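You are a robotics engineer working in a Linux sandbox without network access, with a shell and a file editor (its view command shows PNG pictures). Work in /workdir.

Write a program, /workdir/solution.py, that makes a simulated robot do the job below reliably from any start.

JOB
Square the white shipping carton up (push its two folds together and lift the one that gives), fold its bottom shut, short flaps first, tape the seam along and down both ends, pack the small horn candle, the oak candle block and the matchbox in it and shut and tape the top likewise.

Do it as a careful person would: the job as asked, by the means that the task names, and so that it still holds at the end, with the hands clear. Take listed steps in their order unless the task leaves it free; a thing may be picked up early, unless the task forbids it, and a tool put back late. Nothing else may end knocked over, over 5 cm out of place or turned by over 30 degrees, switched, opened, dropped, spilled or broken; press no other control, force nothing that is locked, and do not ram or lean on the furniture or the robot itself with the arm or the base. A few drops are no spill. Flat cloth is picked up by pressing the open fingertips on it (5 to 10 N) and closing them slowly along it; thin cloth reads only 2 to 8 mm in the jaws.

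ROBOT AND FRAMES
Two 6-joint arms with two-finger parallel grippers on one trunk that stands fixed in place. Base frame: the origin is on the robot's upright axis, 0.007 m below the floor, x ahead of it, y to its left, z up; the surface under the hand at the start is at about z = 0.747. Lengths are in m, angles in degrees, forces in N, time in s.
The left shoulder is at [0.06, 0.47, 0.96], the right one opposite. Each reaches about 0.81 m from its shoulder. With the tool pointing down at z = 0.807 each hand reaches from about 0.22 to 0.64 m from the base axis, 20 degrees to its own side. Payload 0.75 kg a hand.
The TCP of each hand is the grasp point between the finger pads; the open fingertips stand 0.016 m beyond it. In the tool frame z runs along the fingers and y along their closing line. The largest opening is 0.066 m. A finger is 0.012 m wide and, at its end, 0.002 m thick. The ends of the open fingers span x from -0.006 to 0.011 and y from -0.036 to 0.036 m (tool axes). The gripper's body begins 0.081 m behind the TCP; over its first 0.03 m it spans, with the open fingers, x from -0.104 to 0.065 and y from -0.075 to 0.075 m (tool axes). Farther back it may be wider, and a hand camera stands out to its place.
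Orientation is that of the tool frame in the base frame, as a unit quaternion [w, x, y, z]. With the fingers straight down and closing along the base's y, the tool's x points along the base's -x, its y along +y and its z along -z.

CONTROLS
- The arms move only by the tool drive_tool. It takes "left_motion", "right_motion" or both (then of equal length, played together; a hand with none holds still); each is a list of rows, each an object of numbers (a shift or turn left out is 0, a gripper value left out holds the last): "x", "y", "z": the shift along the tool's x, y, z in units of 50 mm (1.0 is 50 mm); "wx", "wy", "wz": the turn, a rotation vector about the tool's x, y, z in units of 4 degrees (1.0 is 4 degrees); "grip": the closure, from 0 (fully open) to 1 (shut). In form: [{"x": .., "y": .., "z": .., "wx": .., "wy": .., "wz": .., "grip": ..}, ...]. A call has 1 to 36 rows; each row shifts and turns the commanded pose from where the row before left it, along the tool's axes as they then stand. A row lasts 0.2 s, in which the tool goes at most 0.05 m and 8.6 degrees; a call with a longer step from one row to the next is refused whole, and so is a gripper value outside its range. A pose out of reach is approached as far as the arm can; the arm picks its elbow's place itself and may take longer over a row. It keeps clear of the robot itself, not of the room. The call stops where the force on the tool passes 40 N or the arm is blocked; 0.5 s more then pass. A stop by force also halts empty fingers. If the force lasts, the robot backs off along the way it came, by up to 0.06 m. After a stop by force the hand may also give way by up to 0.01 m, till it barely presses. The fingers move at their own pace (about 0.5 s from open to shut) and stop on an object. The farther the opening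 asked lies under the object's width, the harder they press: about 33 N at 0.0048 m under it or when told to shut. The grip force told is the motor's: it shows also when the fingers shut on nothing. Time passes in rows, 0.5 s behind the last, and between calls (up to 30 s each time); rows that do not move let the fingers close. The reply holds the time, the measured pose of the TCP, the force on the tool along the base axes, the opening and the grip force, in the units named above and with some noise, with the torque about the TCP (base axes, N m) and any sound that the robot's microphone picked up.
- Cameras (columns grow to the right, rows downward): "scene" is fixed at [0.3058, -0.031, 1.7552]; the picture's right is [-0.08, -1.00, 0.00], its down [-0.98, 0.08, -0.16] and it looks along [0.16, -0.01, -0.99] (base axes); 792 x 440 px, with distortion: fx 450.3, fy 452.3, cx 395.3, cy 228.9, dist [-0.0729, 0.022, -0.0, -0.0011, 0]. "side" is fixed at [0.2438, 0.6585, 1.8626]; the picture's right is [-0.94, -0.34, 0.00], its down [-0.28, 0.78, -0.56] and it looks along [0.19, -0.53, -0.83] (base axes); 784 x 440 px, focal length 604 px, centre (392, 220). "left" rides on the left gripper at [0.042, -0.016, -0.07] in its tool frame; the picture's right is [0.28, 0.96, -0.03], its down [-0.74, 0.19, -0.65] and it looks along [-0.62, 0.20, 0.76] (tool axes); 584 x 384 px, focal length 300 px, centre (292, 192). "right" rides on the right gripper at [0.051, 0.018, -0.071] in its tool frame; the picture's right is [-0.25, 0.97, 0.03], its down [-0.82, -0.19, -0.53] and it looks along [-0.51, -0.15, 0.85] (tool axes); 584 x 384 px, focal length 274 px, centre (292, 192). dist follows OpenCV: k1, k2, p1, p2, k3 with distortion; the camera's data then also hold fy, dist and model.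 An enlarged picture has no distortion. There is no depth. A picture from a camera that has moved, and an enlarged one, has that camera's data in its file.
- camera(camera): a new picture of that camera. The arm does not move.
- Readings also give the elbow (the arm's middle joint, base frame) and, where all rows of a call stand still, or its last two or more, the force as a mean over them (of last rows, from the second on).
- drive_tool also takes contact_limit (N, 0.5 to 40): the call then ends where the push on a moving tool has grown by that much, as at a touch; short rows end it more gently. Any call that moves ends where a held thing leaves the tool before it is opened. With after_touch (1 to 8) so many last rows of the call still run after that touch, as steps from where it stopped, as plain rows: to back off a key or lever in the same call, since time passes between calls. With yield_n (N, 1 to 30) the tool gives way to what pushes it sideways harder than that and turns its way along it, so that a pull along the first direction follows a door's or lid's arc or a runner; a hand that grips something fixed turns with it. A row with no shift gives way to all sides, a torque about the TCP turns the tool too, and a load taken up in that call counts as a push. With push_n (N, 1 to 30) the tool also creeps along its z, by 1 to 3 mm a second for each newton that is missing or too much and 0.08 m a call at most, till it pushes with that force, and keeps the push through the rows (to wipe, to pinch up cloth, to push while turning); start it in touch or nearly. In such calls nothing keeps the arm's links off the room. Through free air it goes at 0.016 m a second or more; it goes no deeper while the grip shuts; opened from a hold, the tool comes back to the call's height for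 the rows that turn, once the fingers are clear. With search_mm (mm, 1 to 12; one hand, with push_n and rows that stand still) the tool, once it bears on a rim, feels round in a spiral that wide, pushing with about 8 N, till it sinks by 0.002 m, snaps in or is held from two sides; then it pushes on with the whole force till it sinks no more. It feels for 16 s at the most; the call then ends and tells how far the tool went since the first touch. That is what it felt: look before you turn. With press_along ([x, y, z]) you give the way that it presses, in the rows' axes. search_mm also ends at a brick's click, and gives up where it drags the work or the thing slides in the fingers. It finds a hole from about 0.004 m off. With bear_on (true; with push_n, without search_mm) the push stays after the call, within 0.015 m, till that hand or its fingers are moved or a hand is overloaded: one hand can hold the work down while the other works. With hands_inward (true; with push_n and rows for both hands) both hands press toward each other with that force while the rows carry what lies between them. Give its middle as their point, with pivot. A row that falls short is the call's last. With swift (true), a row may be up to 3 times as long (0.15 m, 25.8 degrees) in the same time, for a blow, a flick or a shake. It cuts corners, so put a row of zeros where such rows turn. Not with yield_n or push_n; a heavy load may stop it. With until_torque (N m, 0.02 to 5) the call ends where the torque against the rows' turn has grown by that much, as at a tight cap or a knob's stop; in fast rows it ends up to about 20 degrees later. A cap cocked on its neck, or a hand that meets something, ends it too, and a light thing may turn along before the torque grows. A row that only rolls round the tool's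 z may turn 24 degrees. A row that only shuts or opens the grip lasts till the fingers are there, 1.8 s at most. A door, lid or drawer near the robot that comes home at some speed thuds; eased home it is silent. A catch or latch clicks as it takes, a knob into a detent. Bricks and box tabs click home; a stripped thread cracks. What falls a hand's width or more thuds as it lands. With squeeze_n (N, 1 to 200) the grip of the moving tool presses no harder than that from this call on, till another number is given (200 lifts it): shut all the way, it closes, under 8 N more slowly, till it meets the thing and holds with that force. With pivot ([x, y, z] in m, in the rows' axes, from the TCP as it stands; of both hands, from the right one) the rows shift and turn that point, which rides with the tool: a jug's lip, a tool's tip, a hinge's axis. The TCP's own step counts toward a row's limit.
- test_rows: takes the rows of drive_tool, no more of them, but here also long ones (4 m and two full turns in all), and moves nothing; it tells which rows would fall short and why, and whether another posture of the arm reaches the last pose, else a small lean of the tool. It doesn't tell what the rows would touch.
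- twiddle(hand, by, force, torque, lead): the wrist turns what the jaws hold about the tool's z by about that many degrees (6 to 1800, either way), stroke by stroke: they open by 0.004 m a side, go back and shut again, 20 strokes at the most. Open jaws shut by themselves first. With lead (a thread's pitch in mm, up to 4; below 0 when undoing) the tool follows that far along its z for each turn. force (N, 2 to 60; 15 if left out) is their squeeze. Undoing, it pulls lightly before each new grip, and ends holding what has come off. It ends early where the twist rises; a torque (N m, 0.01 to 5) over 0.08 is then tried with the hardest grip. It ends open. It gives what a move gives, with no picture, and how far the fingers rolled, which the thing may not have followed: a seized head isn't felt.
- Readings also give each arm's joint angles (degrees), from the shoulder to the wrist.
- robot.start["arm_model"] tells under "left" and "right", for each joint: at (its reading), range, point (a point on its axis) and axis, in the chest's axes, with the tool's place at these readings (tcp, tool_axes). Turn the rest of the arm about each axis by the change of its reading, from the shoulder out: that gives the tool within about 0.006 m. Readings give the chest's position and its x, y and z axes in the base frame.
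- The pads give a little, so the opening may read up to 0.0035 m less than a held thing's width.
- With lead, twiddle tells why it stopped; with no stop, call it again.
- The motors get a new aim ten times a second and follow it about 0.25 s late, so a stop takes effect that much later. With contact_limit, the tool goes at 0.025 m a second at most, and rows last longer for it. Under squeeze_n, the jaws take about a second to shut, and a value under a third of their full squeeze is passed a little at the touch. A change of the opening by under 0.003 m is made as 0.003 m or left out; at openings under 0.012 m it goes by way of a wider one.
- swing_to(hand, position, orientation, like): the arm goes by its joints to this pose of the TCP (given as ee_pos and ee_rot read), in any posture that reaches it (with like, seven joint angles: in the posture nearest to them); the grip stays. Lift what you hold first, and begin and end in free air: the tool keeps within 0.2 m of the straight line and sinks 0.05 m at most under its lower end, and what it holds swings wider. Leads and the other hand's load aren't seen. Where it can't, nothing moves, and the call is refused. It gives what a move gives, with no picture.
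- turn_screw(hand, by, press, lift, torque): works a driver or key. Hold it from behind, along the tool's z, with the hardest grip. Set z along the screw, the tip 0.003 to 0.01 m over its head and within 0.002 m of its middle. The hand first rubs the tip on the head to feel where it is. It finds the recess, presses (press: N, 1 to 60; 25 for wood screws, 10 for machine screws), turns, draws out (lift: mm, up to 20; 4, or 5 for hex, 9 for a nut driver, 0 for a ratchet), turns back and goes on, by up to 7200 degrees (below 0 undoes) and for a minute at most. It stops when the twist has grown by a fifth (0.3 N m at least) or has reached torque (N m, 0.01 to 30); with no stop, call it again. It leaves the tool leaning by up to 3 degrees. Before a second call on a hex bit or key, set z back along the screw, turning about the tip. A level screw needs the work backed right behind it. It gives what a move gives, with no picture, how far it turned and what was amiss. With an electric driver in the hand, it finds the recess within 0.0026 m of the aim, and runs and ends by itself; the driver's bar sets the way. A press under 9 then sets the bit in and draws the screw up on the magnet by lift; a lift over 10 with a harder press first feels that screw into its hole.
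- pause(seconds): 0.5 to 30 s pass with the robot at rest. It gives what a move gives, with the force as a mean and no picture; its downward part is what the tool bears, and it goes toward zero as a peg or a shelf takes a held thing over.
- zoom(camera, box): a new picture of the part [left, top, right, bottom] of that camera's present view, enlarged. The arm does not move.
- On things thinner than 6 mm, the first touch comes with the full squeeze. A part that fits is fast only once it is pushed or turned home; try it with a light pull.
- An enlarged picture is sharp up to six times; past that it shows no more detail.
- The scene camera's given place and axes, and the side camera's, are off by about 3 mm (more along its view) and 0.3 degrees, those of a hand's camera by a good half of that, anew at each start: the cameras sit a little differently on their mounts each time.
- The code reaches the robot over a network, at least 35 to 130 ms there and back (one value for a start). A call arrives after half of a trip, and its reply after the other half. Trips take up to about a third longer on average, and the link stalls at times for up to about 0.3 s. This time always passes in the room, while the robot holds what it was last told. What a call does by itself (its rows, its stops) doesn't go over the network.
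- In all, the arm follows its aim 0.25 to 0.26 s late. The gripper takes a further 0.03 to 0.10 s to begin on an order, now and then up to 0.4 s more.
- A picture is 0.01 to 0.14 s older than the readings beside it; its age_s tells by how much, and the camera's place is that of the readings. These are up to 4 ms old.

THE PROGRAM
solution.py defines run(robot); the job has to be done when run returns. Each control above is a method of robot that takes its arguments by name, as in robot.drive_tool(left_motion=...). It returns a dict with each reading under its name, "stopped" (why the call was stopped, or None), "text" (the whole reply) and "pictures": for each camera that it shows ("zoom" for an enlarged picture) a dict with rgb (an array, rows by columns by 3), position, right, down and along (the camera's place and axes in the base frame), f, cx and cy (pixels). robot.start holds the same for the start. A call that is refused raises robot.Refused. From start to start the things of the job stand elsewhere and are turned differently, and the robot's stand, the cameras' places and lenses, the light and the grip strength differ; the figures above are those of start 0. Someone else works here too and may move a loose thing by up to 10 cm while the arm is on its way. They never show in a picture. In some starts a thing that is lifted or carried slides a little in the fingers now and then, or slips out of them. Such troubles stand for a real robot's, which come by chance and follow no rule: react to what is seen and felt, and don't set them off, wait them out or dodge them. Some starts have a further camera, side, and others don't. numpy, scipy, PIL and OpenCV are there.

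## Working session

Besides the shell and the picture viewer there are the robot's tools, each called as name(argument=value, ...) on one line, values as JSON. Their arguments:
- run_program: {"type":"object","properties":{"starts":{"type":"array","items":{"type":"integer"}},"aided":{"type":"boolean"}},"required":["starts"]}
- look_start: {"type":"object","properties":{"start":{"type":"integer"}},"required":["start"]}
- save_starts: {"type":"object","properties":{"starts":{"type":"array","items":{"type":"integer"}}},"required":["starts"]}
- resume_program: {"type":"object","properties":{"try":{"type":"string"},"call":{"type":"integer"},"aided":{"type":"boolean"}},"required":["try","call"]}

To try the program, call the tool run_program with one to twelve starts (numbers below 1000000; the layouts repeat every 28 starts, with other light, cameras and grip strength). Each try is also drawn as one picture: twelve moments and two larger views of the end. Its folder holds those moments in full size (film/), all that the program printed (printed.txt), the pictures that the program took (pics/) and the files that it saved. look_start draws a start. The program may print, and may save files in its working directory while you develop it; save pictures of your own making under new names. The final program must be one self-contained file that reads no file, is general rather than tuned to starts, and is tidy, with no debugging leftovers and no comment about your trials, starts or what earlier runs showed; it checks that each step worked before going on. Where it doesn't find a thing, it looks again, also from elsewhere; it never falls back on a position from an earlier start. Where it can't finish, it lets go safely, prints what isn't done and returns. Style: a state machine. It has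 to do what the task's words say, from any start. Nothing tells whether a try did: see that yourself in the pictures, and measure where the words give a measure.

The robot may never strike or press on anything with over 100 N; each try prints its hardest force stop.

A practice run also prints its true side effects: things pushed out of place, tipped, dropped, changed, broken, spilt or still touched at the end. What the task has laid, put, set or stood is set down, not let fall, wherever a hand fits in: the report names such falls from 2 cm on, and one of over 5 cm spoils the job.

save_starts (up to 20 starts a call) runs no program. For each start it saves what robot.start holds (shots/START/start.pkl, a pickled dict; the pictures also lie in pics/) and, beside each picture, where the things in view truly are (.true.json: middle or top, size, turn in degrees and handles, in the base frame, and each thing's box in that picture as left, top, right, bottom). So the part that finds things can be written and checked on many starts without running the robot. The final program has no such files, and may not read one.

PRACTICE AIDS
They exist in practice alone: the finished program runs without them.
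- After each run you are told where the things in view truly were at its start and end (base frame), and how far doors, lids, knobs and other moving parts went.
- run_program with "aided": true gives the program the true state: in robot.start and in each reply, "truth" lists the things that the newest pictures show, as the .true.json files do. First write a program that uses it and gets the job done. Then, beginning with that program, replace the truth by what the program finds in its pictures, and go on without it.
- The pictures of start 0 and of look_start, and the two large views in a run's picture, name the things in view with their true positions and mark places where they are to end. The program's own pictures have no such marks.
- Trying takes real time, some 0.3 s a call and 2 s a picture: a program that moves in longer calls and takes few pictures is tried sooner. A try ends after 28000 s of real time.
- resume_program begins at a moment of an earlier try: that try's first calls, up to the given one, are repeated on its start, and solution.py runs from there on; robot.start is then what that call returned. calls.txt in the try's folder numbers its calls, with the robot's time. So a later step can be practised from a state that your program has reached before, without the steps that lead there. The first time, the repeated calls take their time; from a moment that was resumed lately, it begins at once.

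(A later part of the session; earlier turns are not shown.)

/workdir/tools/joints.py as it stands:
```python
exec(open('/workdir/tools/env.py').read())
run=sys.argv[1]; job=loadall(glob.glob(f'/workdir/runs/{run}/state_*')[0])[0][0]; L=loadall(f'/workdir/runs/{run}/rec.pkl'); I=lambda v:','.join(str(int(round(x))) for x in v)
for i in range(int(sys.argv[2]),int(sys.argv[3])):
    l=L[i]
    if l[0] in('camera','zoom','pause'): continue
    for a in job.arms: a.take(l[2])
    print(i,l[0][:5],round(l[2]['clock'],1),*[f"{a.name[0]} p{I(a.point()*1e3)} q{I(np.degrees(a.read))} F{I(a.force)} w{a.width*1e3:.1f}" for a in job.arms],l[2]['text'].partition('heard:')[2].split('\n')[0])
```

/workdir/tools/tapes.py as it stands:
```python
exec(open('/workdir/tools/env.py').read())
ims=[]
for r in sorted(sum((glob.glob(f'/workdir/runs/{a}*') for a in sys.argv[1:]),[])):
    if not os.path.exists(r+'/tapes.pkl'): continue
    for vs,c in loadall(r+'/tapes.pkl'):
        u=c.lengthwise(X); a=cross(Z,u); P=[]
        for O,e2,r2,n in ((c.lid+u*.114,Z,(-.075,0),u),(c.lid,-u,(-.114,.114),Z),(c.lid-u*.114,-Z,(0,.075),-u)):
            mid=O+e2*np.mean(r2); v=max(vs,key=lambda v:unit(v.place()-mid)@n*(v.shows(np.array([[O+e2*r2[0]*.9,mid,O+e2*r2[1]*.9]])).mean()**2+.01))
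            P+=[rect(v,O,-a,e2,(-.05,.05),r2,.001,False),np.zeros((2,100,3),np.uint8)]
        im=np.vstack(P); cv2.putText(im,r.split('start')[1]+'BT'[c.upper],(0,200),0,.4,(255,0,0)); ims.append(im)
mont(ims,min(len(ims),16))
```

run_program(starts=[315,316,317,318,319,320,321], aided=true)

```text
start 315: the program ran to its end; ended at 1161 s after 715 calls; force stops 0; side effects: none; picture: runs/075_start315/film.png
truly, at the start (base frame, m): white shipping carton middle [0.357, -0.093, 0.741], turned -64.0 degrees; small horn candle middle [0.308, 0.14, 0.752], turned 108.0 degrees; white shipping carton inside top [0.316, -0.112, 0.817], turned -64.0 degrees; oak candle block middle [0.453, 0.166, 0.758], turned 56.0 degrees; matchbox middle [0.598, 0.111, 0.75], turned 83.0 degrees; white shipping carton back wall middle [0.422, -0.227, 0.75], turned to 178.0 degrees (shut 90.0, open 0.0); white shipping carton back bottom flap middle [0.342, -0.266, 0.75], turned to 0.0 degrees (shut 90.0, open 0.0); white shipping carton back top flap middle [0.502, -0.189, 0.75], turned to 0.0 degrees (shut 90.0, open 0.0); white shipping carton front bottom flap middle [0.277, -0.131, 0.741], turned to 0.0 degrees (shut 90.0, open 0.0); white shipping carton left wall middle [0.341, -0.061, 0.747], turned to 2.0 degrees (shut 90.0, open 0.0); white shipping carton left bottom flap middle [0.265, -0.098, 0.747], turned to 0.0 degrees (shut 90.0, open 0.0); white shipping carton front top flap middle [0.436, -0.054, 0.741], turned to 0.0 degrees (shut 90.0, open 0.0); white shipping carton left top flap middle [0.418, -0.024, 0.747], turned to 0.0 degrees (shut 90.0, open 0.0); folded blue t-shirt middle [0.388, 0.341, 0.77], turned -91.0 degrees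; red tape gun middle [0.42, -0.44, 0.768], turned -21.0 degrees; folded blue t-shirt middle [0.398, 0.345, 0.749], turned -94.0 degrees
truly, at the end (base frame, m): white shipping carton middle [0.454, -0.029, 0.791], turned -40.0 degrees; small horn candle middle [0.373, -0.091, 0.763], turned 54.0 degrees; white shipping carton inside top [0.404, -0.088, 0.747], turned -40.0 degrees; oak candle block middle [0.418, -0.057, 0.763], turned -39.0 degrees; matchbox middle [0.477, -0.102, 0.757], turned 140.0 degrees; folded blue t-shirt middle [0.388, 0.341, 0.77], turned -91.0 degrees; red tape gun middle [0.424, -0.443, 0.768], turned -22.0 degrees; folded blue t-shirt middle [0.398, 0.345, 0.749], turned -94.0 degrees; white shipping carton right top flap middle [0.462, -0.139, 0.838], turned to 90.2 degrees (shut 90.0, open 0.0); white shipping carton back top flap middle [0.384, -0.121, 0.842], turned to 90.3 degrees (shut 90.0, open 0.0); white shipping carton back wall middle [0.36, -0.151, 0.791], turned to 92.6 degrees (shut 90.0, open 0.0); white shipping carton right wall middle [0.492, -0.162, 0.791], turned to 87.4 degrees (shut 90.0, open 0.0); blue t-shirt middle [0.664, 0.319, 0.771], its own corners (two of the hem, then the upper outer ends) [[0.744, 0.321, 0.74], [0.671, 0.316, 0.74], [0.619, 0.42, 0.74], [0.716, 0.241, 0.74]], the middle of its top edge [0.582, 0.346, 0.744], 20% lying open; white shipping carton front top flap middle [0.429, -0.058, 0.842], turned to 90.3 degrees (shut 90.0, open 0.0); white shipping carton back bottom flap middle [0.384, -0.121, 0.741], turned to 90.0 degrees (shut 90.0, open 0.0); white shipping carton left top flap middle [0.352, -0.041, 0.838], turned to 90.0 degrees (shut 90.0, open 0.0)
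truly, parts that move: white shipping carton back wall turns from 90 (shut) to 0 (open) degrees: 178 at the start, 45 to 178 on the way, 92.6 at the end; white shipping carton back bottom flap turns from 90 (shut) to 0 (open) degrees: 0 at the start, -7.5 to 90.3 on the way, 90 at the end; white shipping carton back top flap turns from 90 (shut) to 0 (open) degrees: 0 at the start, -41 to 90.3 on the way, 90.3 at the end; white shipping carton front bottom flap turns from 90 (shut) to 0 (open) degrees: 0 at the start, -0.8 to 90.3 on the way, 90 at the end; white shipping carton left wall turns from 90 (shut) to 0 (open) degrees: 2 at the start, 2 to 135 on the way, 87.4 at the end; white shipping carton left bottom flap turns from 90 (shut) to 0 (open) degrees: 0 at the start, -1.3 to 148.5 on the way, 89.7 at the end; white shipping carton front top flap turns from 90 (shut) to 0 (open) degrees: 0 at the start, -40.2 to 90.3 on the way, 90.3 at the end; white shipping carton left top flap turns from 90 (shut) to 0 (open) degrees: 0 at the start, -43.3 to 144.2 on the way, 90 at the end
The carton is packed, shut and taped.

start 316: the program ran to its end; ended at 1230 s after 734 calls; force stops 0; side effects: none; picture: runs/075_start316/film.png
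truly, at the start (base frame, m): white shipping carton middle [0.45, -0.018, 0.737], turned -100.0 degrees; small horn candle middle [0.33, 0.202, 0.748], turned 118.0 degrees; white shipping carton inside top [0.406, -0.01, 0.814], turned -100.0 degrees; oak candle block middle [0.478, 0.188, 0.753], turned -82.0 degrees; matchbox middle [0.685, 0.206, 0.746], turned 58.0 degrees; folded blue t-shirt middle [0.4, 0.404, 0.766], turned -88.0 degrees; white shipping carton back bottom flap middle [0.336, -0.15, 0.746], turned to 0.0 degrees (shut 90.0, open 0.0); white shipping carton front bottom flap middle [0.363, -0.003, 0.737], turned to 0.0 degrees (shut 90.0, open 0.0); folded blue t-shirt middle [0.41, 0.408, 0.745], turned -90.0 degrees; white shipping carton right bottom flap middle [0.334, -0.185, 0.739], turned to -0.0 degrees (shut 90.0, open 0.0); white shipping carton left bottom flap middle [0.373, 0.031, 0.743], turned to 0.0 degrees (shut 90.0, open 0.0); white shipping carton back wall middle [0.424, -0.166, 0.746], turned to 178.0 degrees (shut 90.0, open 0.0); white shipping carton left wall middle [0.456, 0.016, 0.743], turned to 2.0 degrees (shut 90.0, open 0.0); white shipping carton back top flap middle [0.511, -0.182, 0.746], turned to 0.0 degrees (shut 90.0, open 0.0); white shipping carton front top flap middle [0.538, -0.034, 0.737], turned to 0.0 degrees (shut 90.0, open 0.0); white shipping carton left top flap middle [0.54, 0.001, 0.743], turned to 0.0 degrees (shut 90.0, open 0.0)
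truly, at the end (base frame, m): white shipping carton middle [0.451, -0.029, 0.787], turned -41.0 degrees; small horn candle middle [0.375, -0.087, 0.755], turned 50.0 degrees; white shipping carton inside top [0.401, -0.087, 0.743], turned -41.0 degrees; oak candle block middle [0.415, -0.054, 0.758], turned -130.0 degrees; matchbox middle [0.475, -0.096, 0.753], turned -40.0 degrees; folded blue t-shirt middle [0.4, 0.404, 0.766], turned -88.0 degrees; red tape gun middle [0.445, -0.389, 0.764], turned 53.0 degrees; folded blue t-shirt middle [0.41, 0.408, 0.745], turned -90.0 degrees; white shipping carton right top flap middle [0.458, -0.139, 0.834], turned to 90.4 degrees (shut 90.0, open 0.0); white shipping carton back top flap middle [0.381, -0.121, 0.838], turned to 90.3 degrees (shut 90.0, open 0.0); white shipping carton back wall middle [0.356, -0.15, 0.787], turned to 92.5 degrees (shut 90.0, open 0.0); white shipping carton right wall middle [0.488, -0.162, 0.787], turned to 87.5 degrees (shut 90.0, open 0.0); blue t-shirt middle [0.677, 0.4, 0.767], its own corners (two of the hem, then the upper outer ends) [[0.756, 0.406, 0.737], [0.684, 0.396, 0.736], [0.626, 0.497, 0.736], [0.733, 0.324, 0.736]], the middle of its top edge [0.593, 0.421, 0.74], 20% lying open; white shipping carton front top flap middle [0.426, -0.058, 0.838], turned to 90.3 degrees (shut 90.0, open 0.0); white shipping carton back bottom flap middle [0.381, -0.121, 0.737], turned to 90.0 degrees (shut 90.0, open 0.0); white shipping carton left top flap middle [0.348, -0.04, 0.834], turned to 90.4 degrees (shut 90.0, open 0.0)
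truly, parts that move: white shipping carton back bottom flap turns from 90 (shut) to 0 (open) degrees: 0 at the start, -7.5 to 90.3 on the way, 90 at the end; white shipping carton front bottom flap turns from 90 (shut) to 0 (open) degrees: 0 at the start, -1.3 to 90.3 on the way, 90 at the end; white shipping carton right bottom flap turns from 90 (shut) to 0 (open) degrees: -0 at the start, -0 to 148.6 on the way, 89.7 at the end; white shipping carton left bottom flap turns from 90 (shut) to 0 (open) degrees: 0 at the start, -0.7 to 146.5 on the way, 89.7 at the end; white shipping carton back wall turns from 90 (shut) to 0 (open) degrees: 178 at the start, 45 to 178 on the way, 92.5 at the end; white shipping carton left wall turns from 90 (shut) to 0 (open) degrees: 2 at the start, 2 to 135 on the way, 87.5 at the end; white shipping carton back top flap turns from 90 (shut) to 0 (open) degrees: 0 at the start, -41.8 to 90.3 on the way, 90.3 at the end; white shipping carton front top flap turns from 90 (shut) to 0 (open) degrees: 0 at the start, -42 to 90.4 on the way, 90.3 at the end
The carton is packed, shut and taped.

start 317: the program ran to its end; ended at 1744 s after 1086 calls; force stops 0; side effects: none; picture: runs/075_start317/film.png
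truly, at the start (base frame, m): white shipping carton middle [0.458, -0.079, 0.733], turned -102.0 degrees; small horn candle middle [0.353, 0.104, 0.745], turned 84.0 degrees; white shipping carton inside top [0.414, -0.07, 0.81], turned -102.0 degrees; oak candle block middle [0.477, 0.131, 0.751], turned -123.0 degrees; matchbox middle [0.627, 0.124, 0.743], turned 179.0 degrees; white shipping carton back bottom flap middle [0.34, -0.207, 0.743], turned to 0.0 degrees (shut 90.0, open 0.0); white shipping carton front bottom flap middle [0.371, -0.061, 0.733], turned to 0.0 degrees (shut 90.0, open 0.0); white shipping carton left bottom flap middle [0.382, -0.027, 0.74], turned to 0.0 degrees (shut 90.0, open 0.0); white shipping carton back wall middle [0.427, -0.226, 0.743], turned to 178.0 degrees (shut 90.0, open 0.0); white shipping carton left wall middle [0.465, -0.045, 0.74], turned to 2.0 degrees (shut 90.0, open 0.0); white shipping carton back top flap middle [0.514, -0.244, 0.743], turned to 0.0 degrees (shut 90.0, open 0.0); white shipping carton front top flap middle [0.544, -0.097, 0.733], turned to 0.0 degrees (shut 90.0, open 0.0); white shipping carton left top flap middle [0.548, -0.062, 0.74], turned to 0.0 degrees (shut 90.0, open 0.0); folded blue t-shirt middle [0.437, 0.318, 0.763], turned -93.0 degrees; folded blue t-shirt middle [0.447, 0.321, 0.742], turned -95.0 degrees; red tape gun middle [0.433, -0.446, 0.761], turned -27.0 degrees
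truly, at the end (base frame, m): white shipping carton middle [0.461, -0.042, 0.784], turned -40.0 degrees; small horn candle middle [0.383, -0.102, 0.75], turned 48.0 degrees; white shipping carton inside top [0.412, -0.101, 0.739], turned -40.0 degrees; oak candle block middle [0.424, -0.069, 0.756], turned 142.0 degrees; matchbox middle [0.484, -0.112, 0.75], turned 140.0 degrees; folded blue t-shirt middle [0.437, 0.318, 0.763], turned -93.0 degrees; red tape gun middle [0.438, -0.449, 0.761], turned -27.0 degrees; folded blue t-shirt middle [0.447, 0.321, 0.742], turned -95.0 degrees; white shipping carton right top flap middle [0.469, -0.152, 0.831], turned to 90.2 degrees (shut 90.0, open 0.0); white shipping carton back top flap middle [0.392, -0.134, 0.835], turned to 90.3 degrees (shut 90.0, open 0.0); white shipping carton back wall middle [0.367, -0.163, 0.784], turned to 92.6 degrees (shut 90.0, open 0.0); white shipping carton right wall middle [0.499, -0.175, 0.784], turned to 87.4 degrees (shut 90.0, open 0.0); white shipping carton front top flap middle [0.437, -0.071, 0.835], turned to 90.3 degrees (shut 90.0, open 0.0); white shipping carton back bottom flap middle [0.392, -0.134, 0.733], turned to 90.0 degrees (shut 90.0, open 0.0); white shipping carton left top flap middle [0.359, -0.054, 0.831], turned to 90.2 degrees (shut 90.0, open 0.0); blue t-shirt middle [0.712, 0.288, 0.763], its own corners (two of the hem, then the upper outer ends) [[0.792, 0.287, 0.733], [0.719, 0.284, 0.733], [0.67, 0.39, 0.733], [0.762, 0.208, 0.733]], the middle of its top edge [0.631, 0.317, 0.737], 20% lying open
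truly, parts that move: white shipping carton back bottom flap turns from 90 (shut) to 0 (open) degrees: 0 at the start, -7.1 to 90.3 on the way, 90 at the end; white shipping carton front bottom flap turns from 90 (shut) to 0 (open) degrees: 0 at the start, -0.5 to 90.3 on the way, 90 at the end; white shipping carton left bottom flap turns from 90 (shut) to 0 (open) degrees: 0 at the start, -0.5 to 148.1 on the way, 89.7 at the end; white shipping carton back wall turns from 90 (shut) to 0 (open) degrees: 178 at the start, 45 to 178 on the way, 92.6 at the end; white shipping carton left wall turns from 90 (shut) to 0 (open) degrees: 2 at the start, 2 to 135 on the way, 87.4 at the end; white shipping carton back top flap turns from 90 (shut) to 0 (open) degrees: 0 at the start, -39.3 to 90.3 on the way, 90.3 at the end; white shipping carton front top flap turns from 90 (shut) to 0 (open) degrees: 0 at the start, -39 to 90.3 on the way, 90.3 at the end; white shipping carton left top flap turns from 90 (shut) to 0 (open) degrees: 0 at the start, -42.4 to 148.9 on the way, 90.2 at the end
The carton is packed, shut and taped.

start 318: the program ran to its end; ended at 1201 s after 708 calls; force stops 0; side effects: none; picture: runs/075_start318/film.png
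truly, at the start (base frame, m): white shipping carton middle [0.529, -0.157, 0.744], turned -86.0 degrees; small horn candle middle [0.352, 0.102, 0.756], turned 83.0 degrees; white shipping carton inside top [0.485, -0.161, 0.82], turned -86.0 degrees; oak candle block middle [0.482, 0.048, 0.759], turned -77.0 degrees; matchbox middle [0.575, 0.112, 0.753], turned 56.0 degrees; white shipping carton front bottom flap middle [0.441, -0.164, 0.744], turned to 0.0 degrees (shut 90.0, open 0.0); white shipping carton left bottom flap middle [0.442, -0.129, 0.75], turned to 0.0 degrees (shut 90.0, open 0.0); white shipping carton back bottom flap middle [0.452, -0.313, 0.753], turned to 0.0 degrees (shut 90.0, open 0.0); folded blue t-shirt middle [0.382, 0.287, 0.773], turned -83.0 degrees; white shipping carton left wall middle [0.527, -0.122, 0.75], turned to 2.0 degrees (shut 90.0, open 0.0); white shipping carton back wall middle [0.541, -0.306, 0.753], turned to 178.0 degrees (shut 90.0, open 0.0); folded blue t-shirt middle [0.391, 0.292, 0.752], turned -86.0 degrees; white shipping carton left top flap middle [0.611, -0.115, 0.75], turned to 0.0 degrees (shut 90.0, open 0.0); white shipping carton front top flap middle [0.618, -0.15, 0.744], turned to 0.0 degrees (shut 90.0, open 0.0); white shipping carton back top flap middle [0.63, -0.3, 0.753], turned to 0.0 degrees (shut 90.0, open 0.0); red tape gun middle [0.496, -0.499, 0.771], turned 17.0 degrees
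truly, at the end (base frame, m): white shipping carton middle [0.445, -0.026, 0.794], turned -40.0 degrees; small horn candle middle [0.365, -0.084, 0.761], turned 46.0 degrees; white shipping carton inside top [0.396, -0.085, 0.75], turned -40.0 degrees; oak candle block middle [0.407, -0.047, 0.764], turned -126.0 degrees; matchbox middle [0.468, -0.093, 0.76], turned -39.0 degrees; folded blue t-shirt middle [0.382, 0.287, 0.773], turned -83.0 degrees; folded blue t-shirt middle [0.391, 0.292, 0.752], turned -86.0 degrees; red tape gun middle [0.496, -0.5, 0.771], turned 14.0 degrees; white shipping carton right top flap middle [0.454, -0.135, 0.841], turned to 90.3 degrees (shut 90.0, open 0.0); white shipping carton back top flap middle [0.376, -0.118, 0.845], turned to 90.3 degrees (shut 90.0, open 0.0); white shipping carton right wall middle [0.484, -0.159, 0.794], turned to 87.4 degrees (shut 90.0, open 0.0); white shipping carton back wall middle [0.352, -0.148, 0.794], turned to 92.6 degrees (shut 90.0, open 0.0); blue t-shirt middle [0.658, 0.304, 0.772], its own corners (two of the hem, then the upper outer ends) [[0.737, 0.317, 0.743], [0.666, 0.301, 0.743], [0.6, 0.397, 0.743], [0.72, 0.233, 0.743]], the middle of its top edge [0.573, 0.319, 0.747], 20% lying open; white shipping carton front top flap middle [0.421, -0.055, 0.845], turned to 90.3 degrees (shut 90.0, open 0.0); white shipping carton back bottom flap middle [0.376, -0.118, 0.744], turned to 90.0 degrees (shut 90.0, open 0.0); white shipping carton left top flap middle [0.343, -0.038, 0.84], turned to 91.1 degrees (shut 90.0, open 0.0)
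truly, parts that move: white shipping carton front bottom flap turns from 90 (shut) to 0 (open) degrees: 0 at the start, -0.8 to 90.3 on the way, 90 at the end; white shipping carton left bottom flap turns from 90 (shut) to 0 (open) degrees: 0 at the start, -0.5 to 148.4 on the way, 89.7 at the end; white shipping carton back bottom flap turns from 90 (shut) to 0 (open) degrees: 0 at the start, -7.5 to 90.3 on the way, 90 at the end; white shipping carton left wall turns from 90 (shut) to 0 (open) degrees: 2 at the start, 2 to 135 on the way, 87.4 at the end; white shipping carton back wall turns from 90 (shut) to 0 (open) degrees: 178 at the start, 45 to 178 on the way, 92.6 at the end; white shipping carton left top flap turns from 90 (shut) to 0 (open) degrees: 0 at the start, -43.3 to 148.8 on the way, 91.1 at the end; white shipping carton front top flap turns from 90 (shut) to 0 (open) degrees: 0 at the start, -42 to 90.4 on the way, 90.3 at the end; white shipping carton back top flap turns from 90 (shut) to 0 (open) degrees: 0 at the start, -42.5 to 90.4 on the way, 90.3 at the end
The carton is packed, shut and taped.

start 319: the program ran to its end; ended at 1263 s after 745 calls; force stops 0; side effects: none; picture: runs/075_start319/film.png
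truly, at the start (base frame, m): white shipping carton middle [0.387, -0.065, 0.74], turned -86.0 degrees; small horn candle middle [0.344, 0.174, 0.752], turned 117.0 degrees; white shipping carton inside top [0.343, -0.068, 0.816], turned -86.0 degrees; oak candle block middle [0.553, -0.077, 0.755], turned -87.0 degrees; matchbox middle [0.551, 0.133, 0.749], turned -3.0 degrees; white shipping carton back wall middle [0.397, -0.215, 0.749], turned to 178.0 degrees (shut 90.0, open 0.0); white shipping carton back bottom flap middle [0.308, -0.22, 0.749], turned to 0.0 degrees (shut 90.0, open 0.0); white shipping carton right bottom flap middle [0.314, -0.255, 0.742], turned to -0.0 degrees (shut 90.0, open 0.0); white shipping carton back top flap middle [0.485, -0.209, 0.749], turned to 0.0 degrees (shut 90.0, open 0.0); white shipping carton front bottom flap middle [0.299, -0.071, 0.74], turned to 0.0 degrees (shut 90.0, open 0.0); white shipping carton left wall middle [0.385, -0.03, 0.746], turned to 2.0 degrees (shut 90.0, open 0.0); white shipping carton left bottom flap middle [0.3, -0.035, 0.746], turned to 0.0 degrees (shut 90.0, open 0.0); white shipping carton front top flap middle [0.476, -0.06, 0.74], turned to 0.0 degrees (shut 90.0, open 0.0); white shipping carton left top flap middle [0.47, -0.025, 0.746], turned to 0.0 degrees (shut 90.0, open 0.0); folded blue t-shirt middle [0.396, 0.364, 0.769], turned -88.0 degrees; red tape gun middle [0.524, -0.424, 0.767], turned 7.0 degrees
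truly, at the end (base frame, m): white shipping carton middle [0.45, -0.025, 0.79], turned -41.0 degrees; small horn candle middle [0.369, -0.071, 0.757], turned 81.0 degrees; white shipping carton inside top [0.4, -0.083, 0.746], turned -41.0 degrees; oak candle block middle [0.417, -0.043, 0.761], turned -127.0 degrees; matchbox middle [0.475, -0.094, 0.756], turned -40.0 degrees; folded blue t-shirt middle [0.396, 0.364, 0.769], turned -88.0 degrees; folded blue t-shirt middle [0.406, 0.368, 0.748], turned -90.0 degrees; red tape gun middle [0.523, -0.42, 0.767], turned 15.0 degrees; white shipping carton right top flap middle [0.457, -0.134, 0.837], turned to 90.4 degrees (shut 90.0, open 0.0); white shipping carton back top flap middle [0.379, -0.116, 0.841], turned to 90.3 degrees (shut 90.0, open 0.0); white shipping carton right wall middle [0.487, -0.158, 0.79], turned to 87.4 degrees (shut 90.0, open 0.0); white shipping carton back wall middle [0.354, -0.145, 0.79], turned to 92.6 degrees (shut 90.0, open 0.0); blue t-shirt middle [0.673, 0.359, 0.77], its own corners (two of the hem, then the upper outer ends) [[0.752, 0.365, 0.739], [0.68, 0.355, 0.739], [0.623, 0.456, 0.739], [0.73, 0.283, 0.739]], the middle of its top edge [0.589, 0.38, 0.743], 20% lying open; white shipping carton front top flap middle [0.425, -0.053, 0.841], turned to 90.3 degrees (shut 90.0, open 0.0); white shipping carton back bottom flap middle [0.379, -0.116, 0.74], turned to 90.0 degrees (shut 90.0, open 0.0); white shipping carton left top flap middle [0.347, -0.035, 0.837], turned to 90.5 degrees (shut 90.0, open 0.0)
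truly, parts that move: white shipping carton back wall turns from 90 (shut) to 0 (open) degrees: 178 at the start, 45 to 178 on the way, 92.6 at the end; white shipping carton back bottom flap turns from 90 (shut) to 0 (open) degrees: 0 at the start, -7.4 to 90.3 on the way, 90 at the end; white shipping carton right bottom flap turns from 90 (shut) to 0 (open) degrees: -0 at the start, -0.1 to 148.9 on the way, 89.7 at the end; white shipping carton back top flap turns from 90 (shut) to 0 (open) degrees: 0 at the start, -42.6 to 90.3 on the way, 90.3 at the end; white shipping carton front bottom flap turns from 90 (shut) to 0 (open) degrees: 0 at the start, -1.4 to 90.3 on the way, 90 at the end; white shipping carton left wall turns from 90 (shut) to 0 (open) degrees: 2 at the start, 2 to 135 on the way, 87.4 at the end; white shipping carton left bottom flap turns from 90 (shut) to 0 (open) degrees: 0 at the start, -0.6 to 148.5 on the way, 89.7 at the end; white shipping carton front top flap turns from 90 (shut) to 0 (open) degrees: 0 at the start, -41.9 to 90.4 on the way, 90.3 at the end
The carton is packed, shut and taped.

start 320: the program ran to its end; ended at 1185 s after 718 calls; force stops 0; side effects: none; picture: runs/075_start320/film.png
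truly, at the start (base frame, m): white shipping carton middle [0.34, -0.157, 0.737], turned -99.0 degrees; small horn candle middle [0.397, 0.062, 0.748], turned 84.0 degrees; white shipping carton inside top [0.296, -0.15, 0.813], turned -99.0 degrees; oak candle block middle [0.538, -0.135, 0.752], turned 125.0 degrees; matchbox middle [0.559, 0.068, 0.746], turned -149.0 degrees; white shipping carton back top flap middle [0.404, -0.319, 0.746], turned to 0.0 degrees (shut 90.0, open 0.0); red tape gun middle [0.415, -0.524, 0.764], turned 44.0 degrees; white shipping carton back wall middle [0.316, -0.305, 0.746], turned to 178.0 degrees (shut 90.0, open 0.0); white shipping carton front top flap middle [0.428, -0.171, 0.737], turned to 0.0 degrees (shut 90.0, open 0.0); white shipping carton left top flap middle [0.43, -0.136, 0.743], turned to 0.0 degrees (shut 90.0, open 0.0); white shipping carton left wall middle [0.346, -0.122, 0.743], turned to 2.0 degrees (shut 90.0, open 0.0); white shipping carton back bottom flap middle [0.228, -0.291, 0.746], turned to 0.0 degrees (shut 90.0, open 0.0); white shipping carton left bottom flap middle [0.262, -0.109, 0.743], turned to 0.0 degrees (shut 90.0, open 0.0); white shipping carton front bottom flap middle [0.252, -0.143, 0.737], turned to 0.0 degrees (shut 90.0, open 0.0); folded blue t-shirt middle [0.382, 0.256, 0.766], turned -90.0 degrees; folded blue t-shirt middle [0.392, 0.26, 0.745], turned -93.0 degrees
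truly, at the end (base frame, m): white shipping carton middle [0.443, -0.026, 0.787], turned -40.0 degrees; small horn candle middle [0.36, -0.082, 0.753], turned 48.0 degrees; white shipping carton inside top [0.393, -0.084, 0.743], turned -40.0 degrees; oak candle block middle [0.404, -0.046, 0.757], turned 52.0 degrees; matchbox middle [0.466, -0.095, 0.753], turned 140.0 degrees; red tape gun middle [0.413, -0.523, 0.764], turned 44.0 degrees; folded blue t-shirt middle [0.382, 0.256, 0.766], turned -90.0 degrees; folded blue t-shirt middle [0.392, 0.26, 0.745], turned -93.0 degrees; white shipping carton right top flap middle [0.45, -0.135, 0.834], turned to 90.3 degrees (shut 90.0, open 0.0); white shipping carton back top flap middle [0.373, -0.118, 0.838], turned to 90.3 degrees (shut 90.0, open 0.0); white shipping carton right wall middle [0.48, -0.159, 0.787], turned to 87.4 degrees (shut 90.0, open 0.0); white shipping carton back wall middle [0.348, -0.147, 0.787], turned to 92.6 degrees (shut 90.0, open 0.0); white shipping carton front top flap middle [0.418, -0.055, 0.838], turned to 90.3 degrees (shut 90.0, open 0.0); blue t-shirt middle [0.659, 0.24, 0.767], its own corners (two of the hem, then the upper outer ends) [[0.738, 0.243, 0.736], [0.666, 0.236, 0.736], [0.612, 0.34, 0.736], [0.712, 0.162, 0.736]], the middle of its top edge [0.576, 0.265, 0.74], 20% lying open; white shipping carton back bottom flap middle [0.373, -0.118, 0.737], turned to 90.0 degrees (shut 90.0, open 0.0); white shipping carton left top flap middle [0.34, -0.037, 0.834], turned to 90.3 degrees (shut 90.0, open 0.0)
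truly, parts that move: white shipping carton back top flap turns from 90 (shut) to 0 (open) degrees: 0 at the start, -41.6 to 90.3 on the way, 90.3 at the end; white shipping carton back wall turns from 90 (shut) to 0 (open) degrees: 178 at the start, 45 to 178 on the way, 92.6 at the end; white shipping carton front top flap turns from 90 (shut) to 0 (open) degrees: 0 at the start, -39.2 to 90.3 on the way, 90.3 at the end; white shipping carton left top flap turns from 90 (shut) to 0 (open) degrees: 0 at the start, -42.3 to 148.5 on the way, 90.3 at the end; white shipping carton left wall turns from 90 (shut) to 0 (open) degrees: 2 at the start, 2 to 135 on the way, 87.4 at the end; white shipping carton back bottom flap turns from 90 (shut) to 0 (open) degrees: 0 at the start, -7.9 to 90.3 on the way, 90 at the end; white shipping carton left bottom flap turns from 90 (shut) to 0 (open) degrees: 0 at the start, -1.5 to 148.7 on the way, 89.7 at the end; white shipping carton front bottom flap turns from 90 (shut) to 0 (open) degrees: 0 at the start, -0.7 to 90.3 on the way, 90 at the end
The carton is packed, shut and taped.

start 321: the program ran to its end; ended at 1394 s after 865 calls; force stops 0; side effects: none; picture: runs/075_start321/film.png
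truly, at the start (base frame, m): white shipping carton middle [0.422, -0.112, 0.746], turned -73.0 degrees; small horn candle middle [0.382, 0.089, 0.759], turned 85.0 degrees; white shipping carton inside top [0.38, -0.125, 0.823], turned -73.0 degrees; oak candle block middle [0.607, 0.105, 0.762], turned 13.0 degrees; matchbox middle [0.62, -0.125, 0.755], turned 137.0 degrees; white shipping carton back wall middle [0.465, -0.256, 0.755], turned to 178.0 degrees (shut 90.0, open 0.0); white shipping carton back bottom flap middle [0.38, -0.281, 0.755], turned to 0.0 degrees (shut 90.0, open 0.0); white shipping carton back top flap middle [0.55, -0.23, 0.755], turned to 0.0 degrees (shut 90.0, open 0.0); red tape gun middle [0.475, -0.538, 0.773], turned 59.0 degrees; white shipping carton left bottom flap middle [0.331, -0.103, 0.752], turned to 0.0 degrees (shut 90.0, open 0.0); white shipping carton front bottom flap middle [0.337, -0.137, 0.746], turned to 0.0 degrees (shut 90.0, open 0.0); white shipping carton front top flap middle [0.508, -0.087, 0.746], turned to 0.0 degrees (shut 90.0, open 0.0); white shipping carton left wall middle [0.412, -0.078, 0.752], turned to 2.0 degrees (shut 90.0, open 0.0); white shipping carton left top flap middle [0.494, -0.054, 0.752], turned to 0.0 degrees (shut 90.0, open 0.0); folded blue t-shirt middle [0.442, 0.277, 0.775], turned -94.0 degrees; folded blue t-shirt middle [0.452, 0.28, 0.754], turned -97.0 degrees
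truly, at the end (base frame, m): white shipping carton middle [0.457, -0.024, 0.797], turned -41.0 degrees; small horn candle middle [0.374, -0.088, 0.771], turned 54.0 degrees; oak candle block middle [0.424, -0.051, 0.768], turned -39.0 degrees; folded blue t-shirt middle [0.442, 0.277, 0.775], turned -94.0 degrees; red tape gun middle [0.476, -0.532, 0.773], turned 59.0 degrees; folded blue t-shirt middle [0.452, 0.28, 0.754], turned -97.0 degrees; white shipping carton back top flap middle [0.387, -0.116, 0.847], turned to 90.3 degrees (shut 90.0, open 0.0); white shipping carton right wall middle [0.495, -0.157, 0.797], turned to 87.4 degrees (shut 90.0, open 0.0); white shipping carton back wall middle [0.362, -0.145, 0.797], turned to 92.6 degrees (shut 90.0, open 0.0); white shipping carton front top flap middle [0.432, -0.053, 0.847], turned to 90.4 degrees (shut 90.0, open 0.0); white shipping carton left top flap middle [0.355, -0.035, 0.842], turned to 92.0 degrees (shut 90.0, open 0.0); blue t-shirt middle [0.716, 0.241, 0.776], its own corners (two of the hem, then the upper outer ends) [[0.796, 0.238, 0.746], [0.723, 0.237, 0.746], [0.677, 0.344, 0.745], [0.764, 0.16, 0.745]], the middle of its top edge [0.635, 0.272, 0.749], 20% lying open; white shipping carton front bottom flap middle [0.432, -0.053, 0.746], turned to 90.0 degrees (shut 90.0, open 0.0)
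truly, parts that move: white shipping carton back wall turns from 90 (shut) to 0 (open) degrees: 178 at the start, 45 to 178 on the way, 92.6 at the end; white shipping carton back bottom flap turns from 90 (shut) to 0 (open) degrees: 0 at the start, -7.3 to 90.3 on the way, 90 at the end; white shipping carton back top flap turns from 90 (shut) to 0 (open) degrees: 0 at the start, -42.8 to 90.4 on the way, 90.3 at the end; white shipping carton left bottom flap turns from 90 (shut) to 0 (open) degrees: 0 at the start, -1 to 149.7 on the way, 89.7 at the end; white shipping carton front bottom flap turns from 90 (shut) to 0 (open) degrees: 0 at the start, -1.1 to 90.3 on the way, 90 at the end; white shipping carton front top flap turns from 90 (shut) to 0 (open) degrees: 0 at the start, -40.8 to 90.4 on the way, 90.4 at the end; white shipping carton left wall turns from 90 (shut) to 0 (open) degrees: 2 at the start, 2 to 135 on the way, 87.4 at the end; white shipping carton left top flap turns from 90 (shut) to 0 (open) degrees: 0 at the start, -43.1 to 149 on the way, 92 at the end
The carton is packed, shut and taped.
```

```bash
cd /workdir; grep -E "TROUBLE|POOR|unseen|NOT TAPED|leant|STOPPED|REFUSED|tight|felt|thud" runs/075*/log.txt | cut -c1-230; python3 tools/tapes.py 075; python3 tools/tapelog.py 075_start317 075_start321 | cut -c1-260; cat tools/tapelog.py
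```

```text
runs/075_start317/log.txt:347 t586  NOT TAPED
runs/075_start317/log.txt:  REFUSED swing_to it found no way there; nothing moved [-13.0, 4.0, 0.0, 124.0, -60.0, 8.0, 43.0]
runs/075_start317/log.txt:763 t1273 TROUBLE the tape does not take ['lay']
runs/075_start317/log.txt:784 t1308  NOT TAPED
runs/075_start317/log.txt:  REFUSED swing_to it found no way there; nothing moved [47.0, -2.0, 0.0, 116.0, 118.0, -8.0, 46.0]
runs/075_start317/log.txt:869 t1422 TROUBLE the tape does not take ['lay']
runs/075_start317/log.txt:890 t1458  NOT TAPED
runs/075_start317/log.txt:970 t1569 TROUBLE the tape does not take ['lay']
runs/075_start317/log.txt:991 t1604  NOT TAPED
runs/075_start318/log.txt:85 t134   unseen Block
runs/075_start319/log.txt:88 t147   unseen Block
runs/075_start319/log.txt:  REFUSED swing_to it found no way there; nothing moved [32.0, -15.0, 0.0, 117.0, 59.0, 6.0, 1.0]
runs/075_start321/log.txt:115 t177 TROUBLE the matchbox is not in the jaws ['park', 'pick', 'check_grip']
runs/075_start321/log.txt:STOPPED 151 220.4 stopped in row 7 (right hand): the held thing left the tool; the commanded pose is now the measured one
runs/075_start321/log.txt:153 t222 TROUBLE stopped in row 7 (right hand): the held thing left the tool; the commanded pose is now the measured one ['park', 'pick', 'move', 'play', 'play']
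runs/075_start321/log.txt:STOPPED 660 1051.6 stopped in row 5 (left hand): the held thing left the tool; the commanded pose is now the measured one
runs/075_start321/log.txt:662 t1053 TROUBLE stopped in row 5 (left hand): the held thing left the tool; the commanded pose is now the measured one ['pick', 'move', 'play', 'play']
075_start317 274 21 94:143,-10/48°r 98:36,24/-0°rrr 17:-111,20/-20°rrrr 25:-141,-8/-74°rrr 27:-118,111/-45°S
075_start317 367 22 82:141,-7/48°r 88:38,23/-1°Srr 7:-112,24/-20°rrr 13:-141,-4/-74°rr 15:-118,113/-45°S
075_start317 709 22 29:142,-9/48°r 35:33,23/-0°rrr 54:-112,26/-14°rrrS 82:31,-18w65.9 26:141,-7/48°rSrSr 34:35,25/-0°rrr
075_start317 807 22 26:141,-7/48°rSrSr 34:36,25/-0°rrr 58:-113,25/-14°rrr 75:404,12/-90°Sw23.0 88:26,-16w65.9 30:142,-11/48°rSrSr
075_start317 911 22 30:137,-9/48°rSrSr 38:35,25/-0°rrr 57:-115,25/-14°rrrr 76:400,12/-90°Sw23.0 89:27,-9w65.9 30:143,-4/49°rSrSr 36:40,25/0°rrr
075_start317 1013 22 30:140,-5/48°rSrSr 36:36,25/-0°rrr 55:-110,25/-20°rrrr 61:-140,-4/-62°rr 63:-120,112/-45°S
075_start321 412 32 32:138,-8/49°r 36:37,21/-0°rrr 55:-112,23/-20°rrrrr 61:-141,-4/-74°rrw22.8 63:-120,111/-45°Sw22.8
075_start321 788 33 8:142,-8/48°rr 16:35,24/-0°rrr 35:-111,23/-20°rrrr 41:-140,-6/-66°rrr 43:-121,112/-45°S
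exec(open('/workdir/tools/env.py').read())
for run in sys.argv[1:]:
    L=loadall(f'/workdir/runs/{run}/rec.pkl')
    for views,g0,g,(p,R),t,off,C in loadall(f'/workdir/runs/{run}/guns.pkl'):
        arm=[a for a,_,_ in views[0].postures][1]; u=C.lengthwise(X); F=np.array([u,cross(Z,u),Z]); out=[]; q=arm.read.copy()
        for i0,l in enumerate(L):
            if 'left_ee_pos' in l[2]:
                arm.take(l[2])
                if np.abs(arm.read-q).max()<.002: break
        for i in range(i0,min(len(L),i0+130)):
            if L[i][0]!='drive_tool': continue
            p0=arm.read.copy(); arm.take(L[i][2])
            if np.abs(p0-arm.read).max()<.001: continue
            r=F@(arm.point(g.at(Gun.roller+Z*29))-C.lid); h=L[i][2]['text'].partition('heard:')[2].split('\n')[0].replace('rip','r').replace('snap','S').replace(', ','').strip()
            e=F@g.carried(*arm.pose()).R[:,0]; tilt=np.degrees(np.arctan2(-e[0],-e[2]))
            touch=abs(r[0])<.133 and r[2]<0 or abs(r[0])<.11 and r[2]<.017
            if h or touch: out.append(f"{i%100}:{r[0]*1e3:.0f},{r[2]*1e3:.0f}"+(f"/{tilt:.0f}°{h}" if h else '')+(f"w{arm.width*1e3:.1f}" if arm.width>.0226 else ''))
            if r[2]>.09 and r[0]<0: break
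        print(run,i0,round(arm.squeeze),' '.join(out))
```

View /workdir/v/a.jpg

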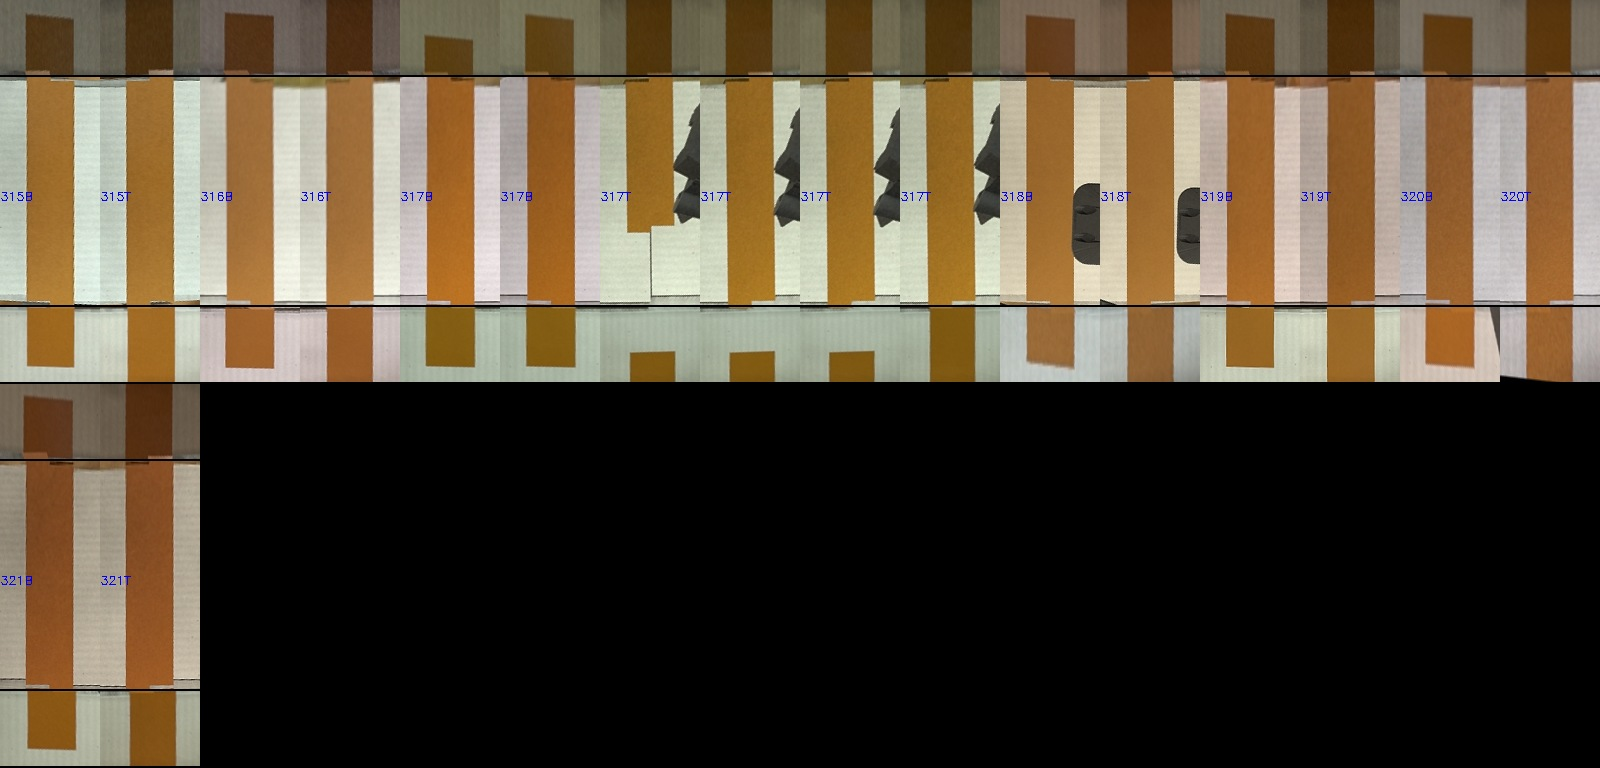

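```bash
cd /workdir && awk '$1>=686 || $2>=686' runs/075_start317/log.txt | grep -v "^  !" | cut -c1-170 | head -60; python3 tools/joints.py 075_start317 752 764 | cut -d' ' -f1,8- ; python3 tools/joints.py 075_start317 1054 1063 | cut -d' ' -f1,8-
```

```text
0 t0 take_stock
59 t86 flat [ 441 -149  737] y-102 th2 [0 0 0 0 0 0 0 0] off [-1  3 -1] table 0.7303 ['scene', 'side']
59 t86 clear
78 t130 clear
98 t160 clear
118 t189 clear
118 t189 align
118 t189 open_up
142 t249  see [ 444 -140  770] y-101 th29 [0 0 0 0 0 0 0 0] 0.82/226 d[ 0 -1  0] r[0 0 0] c-0 f[0 0 1 0]
142 t249 stand_up
168 t285  see [377 -83 857] y-86 th36 [ 0  0 -1  0  1  0  0 -1] 0.77/190 d[-1  0  1] r[0 0 0] c-0 f[ 1 -1  0  0]
168 t285 square
192 t323  see [388 -44 857] y-91 th90 [ 0  0 -1  0  1  0  0 -1] 0.77/223 d[ 0 -1  0] r[0 0 0] c-0 f[ 1 -1  0  1]
192 t323 fold_short
212 t371  see [388 -46 857] y-91 th90 [ 0 90 -1 90  0  0  1 -1] 0.70/258 d[-1  0  0] r[0 0 0] c-0 f[1 0 0 0]
212 t371 fold_long
232 t403  see [407 -86 857] y-40 th88 [ 0 90 -1 90  0  0  1 -1] 0.68/300 d[0 0 0] r[0 0 0] c0 f[0 0 0 0]
252 t447  see [408 -86 857] y-40 th87 [53 90 53 90  0  0  1 -1] 0.60/288 d[-1  0  1] r[0 0 0] c0 f[0 1 1 0]
252 t447 tape
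278 t483  gun seen [1 0 3] roller [ 0 -2 -1] [[-1, 0, -1], [1, -1, -2]]
289 t496   probe w 0.0218 [[-1, 1, -1], [1, -1, -2]] d[-2 -2  0] r[0 0 0] c-0 f[0 0 0 0]
344 t580  see [408 -88 857] y-40 th87 [90 90 90 90  1  0  0 -1] 0.60/208 d[ 0 -1  0] r[0 0 0] c0 f[0 0 0 0]
347 t586  NOT TAPED
347 t586 tape
371 t619  gun seen [2 1 3] roller [ 2 -1 -3] [[-1, -1, -1], [1, -2, -3]]
381 t632   probe w 0.0218 [[0, 0, -2], [2, -2, -3]] d[ 1 -4  0] r[0 0 0] c-0 f[0 0 0 0]
432 t713  see [410 -92 857] y-40 th87 [90 90 90 90  0  0  0 -1] 0.60/209 d[0 0 0] r[0 0 0] c0 f[0 0 0 0]
435 t719  TAPED
435 t719 turn_over
473 t792  see [409 -32 783] y-20 th87 [90 90 90 90  3  0 -1 -1] 0.78/159 d[0 0 0] r[0 0 0] c-0 f[0 0 0 1]
473 t792 flare
495 t824  see [409 -30 783] y-20 th87 [ 90  90  90  90 -20   0 -20  -1] 0.79/167 d[-1  0  1] r[0 0 0] c-0 f[0 0 2 0]
495 t824 flare
518 t861  see [387 -44 783] y-89 th87 [ 90  90  90  90 -20   0 -20  -1] 0.78/160 d[ 0 -1  0] r[0 0 0] c-0 f[0 0 0 1]
542 t894  see [386 -44 783] y-89 th87 [ 90  90  90  90 -20 -22 -20 -22] 0.77/146 d[0 0 1] r[0 0 0] c0 f[0 1 0 0]
542 t894 flare
542 t894 pack
561 t919  see [386 -44 783] y-89 th87 [ 90  90  90  90 -20 -22 -20 -22] 0.80/96 d[ 0 -1  0] r[0 0 0] c0 f[0 1 0 1]
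  REFUSED swing_to it found no way there; nothing moved [-13.0, 4.0, 0.0, 124.0, -60.0, 8.0, 43.0]
562 t924   swing refused
575 t949 pack
591 t968  see [386 -44 783] y-88 th87 [ 90  90  90  90 -20 -22 -20 -22] 0.79/101 d[0 0 1] r[0 0 0] c0 f[0 1 0 1]
600 t992 pack
615 t1011  see [384 -43 783] y-88 th87 [ 90  90  90  90 -20 -22 -20 -22] 0.81/120 d[ 0 -1  0] r[0 0 0] c0 f[0 1 0 1]
621 t1030 pack
628 t1034  see [385 -44 783] y-88 th87 [ 90  90  90  90 -20 -22 -20 -22] 0.75/144 d[0 0 1] r[0 0 0] c0 f[0 0 0 0]
628 t1034 fold_short
646 t1081  see [384 -43 783] y-88 th87 [ 90  90  90  90 -20  90 -20  90] 0.68/208 d[-1 -1  0] r[0 0 0] c0 f[ 0  0  0 -1]
646 t1081 fold_long
670 t1119  see [405 -86 783] y-41 th87 [ 90  90  90  90 -20  90 -20  90] 0.66/217 d[0 0 1] r[0 0 0] c0 f[0 1 2 0]
689 t1165  see [405 -86 783] y-41 th87 [90 90 90 90 53 90 53 90] 0.55/211 d[0 0 1] r[0 0 0] c-0 f[0 1 1 0]
689 t1165 tape
713 t1198  gun seen [1 0 5] roller [ 0 -2  3] [[-1, 0, -1], [0, -1, -2]]
759 t1262   probe w 0.023 [[-4, -4, 16], [4, 4, -20]] d[ 0  0 -1] r[0 0 0] c0 f[0 0 0 0]
761 t1267   probe w 0.0234 [[-3, -6, 17], [4, 5, -22]] d[ 0  0 -1] r[0 0 0] c0 f[0 0 0 0]
763 t1273   probe w 0.0242 [[-4, -9, 18], [5, 7, -23]] d[ 0  0 -1] r[0 0 0] c0 f[0 0 0 0]
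763 t1273 TROUBLE the tape does not take ['lay']
763 t1273 recover
781 t1302  see [405 -86 783] y-41 th87 [90 90 90 90 90 90 90 90] 0.56/145 d[ 0 -1  0] r[0 0 0] c-0 f[0 0 0 0]
784 t1308  NOT TAPED
752 w29.6 r p454,-99,1036 q46,4,103,159,-19,2 F-1,-3,-7 w22.2 
754 w29.6 r p328,10,1040 q71,9,97,130,-34,43 F1,2,-11 w21.8  rip, rip, rip, snap
756 w29.6 r p210,111,925 q96,47,70,99,-74,46 F3,-15,-2 w21.8 
758 w29.6 r p205,114,943 q96,46,69,99,-75,43 F2,-16,-1 w23.0 
760 w29.6 r p209,112,943 q96,46,69,99,-74,44 F3,-16,-2 w23.4 
762 w29.6 r p208,112,944 q96,46,69,99,-75,43 F3,-16,-2 w24.2 
1055 w29.6 r p318,9,1034 q74,10,97,125,-39,45 F0,2,-9 w21.8  rip, rip, rip, rip
1057 w29.6 r p215,98,905 q95,47,74,99,-73,49 F2,-14,-1 w21.8 
1059 w29.6 r p214,99,906 q95,47,73,98,-73,49 F2,-13,0 w22.2 
1061 w29.6 r p211,99,941 q96,43,73,99,-74,45 F1,-14,-2 w22.2  rip, rip
```

```bash
cd /workdir && sed -n '/^784 /,$p' runs/075_start317/log.txt | grep -E "probe|gun seen|see " | cut -c1-130; python3 tools/joints.py 075_start317 858 868 | cut -d' ' -f1,10- ; python3 tools/joints.py 075_start317 957 969 | cut -d' ' -f1,10-; ls runs/075_start317/film; grep -nE "^(75[4-9]|76[0-3]) " runs/075_start317/calls.txt | cut -d: -f2 | tr '\n' ';'
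```

```text
812 t1342  gun seen [1 1 6] roller [ 1 -1  5] [[-1, -1, -2], [1, -2, -2]]
823 t1355   probe w 0.0218 [[-1, -1, -3], [1, -2, -2]] d[ 2 -2  0] r[0 0 0] c0 f[0 0 0 0]
865 t1412   probe w 0.0242 [[2, -9, 2], [2, 5, -11]] d[ 3 -3  0] r[0 0 0] c0 f[0 0 0 0]
867 t1417   probe w 0.025 [[2, -10, 3], [3, 7, -13]] d[ 3 -3  0] r[0 0 0] c0 f[0 0 0 0]
869 t1422   probe w 0.0257 [[3, -12, 4], [4, 9, -14]] d[ 3 -3  0] r[0 0 0] c0 f[0 0 0 0]
887 t1452  see [408 -90 783] y-41 th87 [90 90 90 90 90 90 90 90] 0.55/146 d[0 0 0] r[0 0 0] c-0 f[0 0 0 0]
916 t1492  gun seen [0 0 5] roller [-1 -3  4] [[-2, 1, -1], [0, -1, -2]]
925 t1503   probe w 0.0218 [[-1, 0, -1], [1, -2, -2]] d[ 3 -5 -1] r[0 0 0] c1 f[0 0 0 0]
966 t1558   probe w 0.0242 [[-2, -7, 6], [0, 6, -15]] d[ 3 -5 -1] r[-1  0  0] c1 f[0 0 0 0]
968 t1563   probe w 0.025 [[-3, -9, 7], [0, 8, -18]] d[ 3 -5 -1] r[0 0 0] c1 f[0 0 0 0]
970 t1569   probe w 0.0257 [[-2, -11, 8], [1, 11, -18]] d[ 3 -5 -1] r[0 0 0] c1 f[0 0 0 0]
988 t1598  see [410 -95 783] y-41 th87 [90 90 90 90 90 90 90 90] 0.54/148 d[0 0 0] r[0 0 0] c-0 f[0 0 0 0]
1018 t1639  gun seen [-1  0  4] roller [-1 -1  0] [[-1, -1, -2], [1, -2, -2]]
1027 t1650   probe w 0.0218 [[0, 0, -2], [1, -1, -2]] d[ 3 -3 -1] r[0 0 0] c1 f[0 0 0 0]
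1079 t1729  see [ 413 -100  783] y-40 th87 [90 90 90 90 90 90 90 90] 0.56/149 d[ 0 -1  0] r[0 0 0] c-0 f[0 0 0 0]
858 p328,10,1037 q71,9,97,130,-35,43 F1,0,-10 w21.8  rip, rip, rip
860 p211,111,904 q96,49,69,99,-73,47 F2,-15,-2 w21.8 
862 p211,112,906 q96,50,69,99,-74,47 F2,-13,-1 w21.8 
864 p206,113,941 q96,46,69,99,-75,43 F2,-16,-2 w24.2 
866 p208,115,940 q96,47,68,99,-75,43 F2,-16,-2 w25.0 
957 p328,6,1037 q70,8,98,130,-34,43 F0,3,-10 w21.8  rip, rip, rip, rip
959 p208,105,921 q96,47,71,99,-74,46 F2,-15,-1 w21.8 
961 p211,107,921 q96,47,72,98,-73,46 F-1,16,-8 w21.8 
963 p212,107,926 q96,46,72,98,-74,46 F-2,17,-10 w21.8 
965 p211,107,943 q96,45,71,99,-74,44 F2,-16,-2 w24.2 
967 p211,106,943 q96,45,71,99,-74,44 F1,-15,-2 w25.0 
00_0s.png
01_1220s.png
02_1373s.png
03_1423s.png
04_1529s.png
05_1547s.png
06_1569s.png
07_1665s.png
08_1682s.png
09_1692s.png
10_1701s.png
11_1744s.png
754 1253.3 s drive_tool;755 1253.5 s camera;756 1257.2 s drive_tool;757 1257.3 s camera;758 1261.8 s drive_tool;759 1261.9 s camera;760 1267.2 s drive_tool;761 1267.3 s camera;762 1272.6 s drive_tool;763 1272.7 s camera;
```

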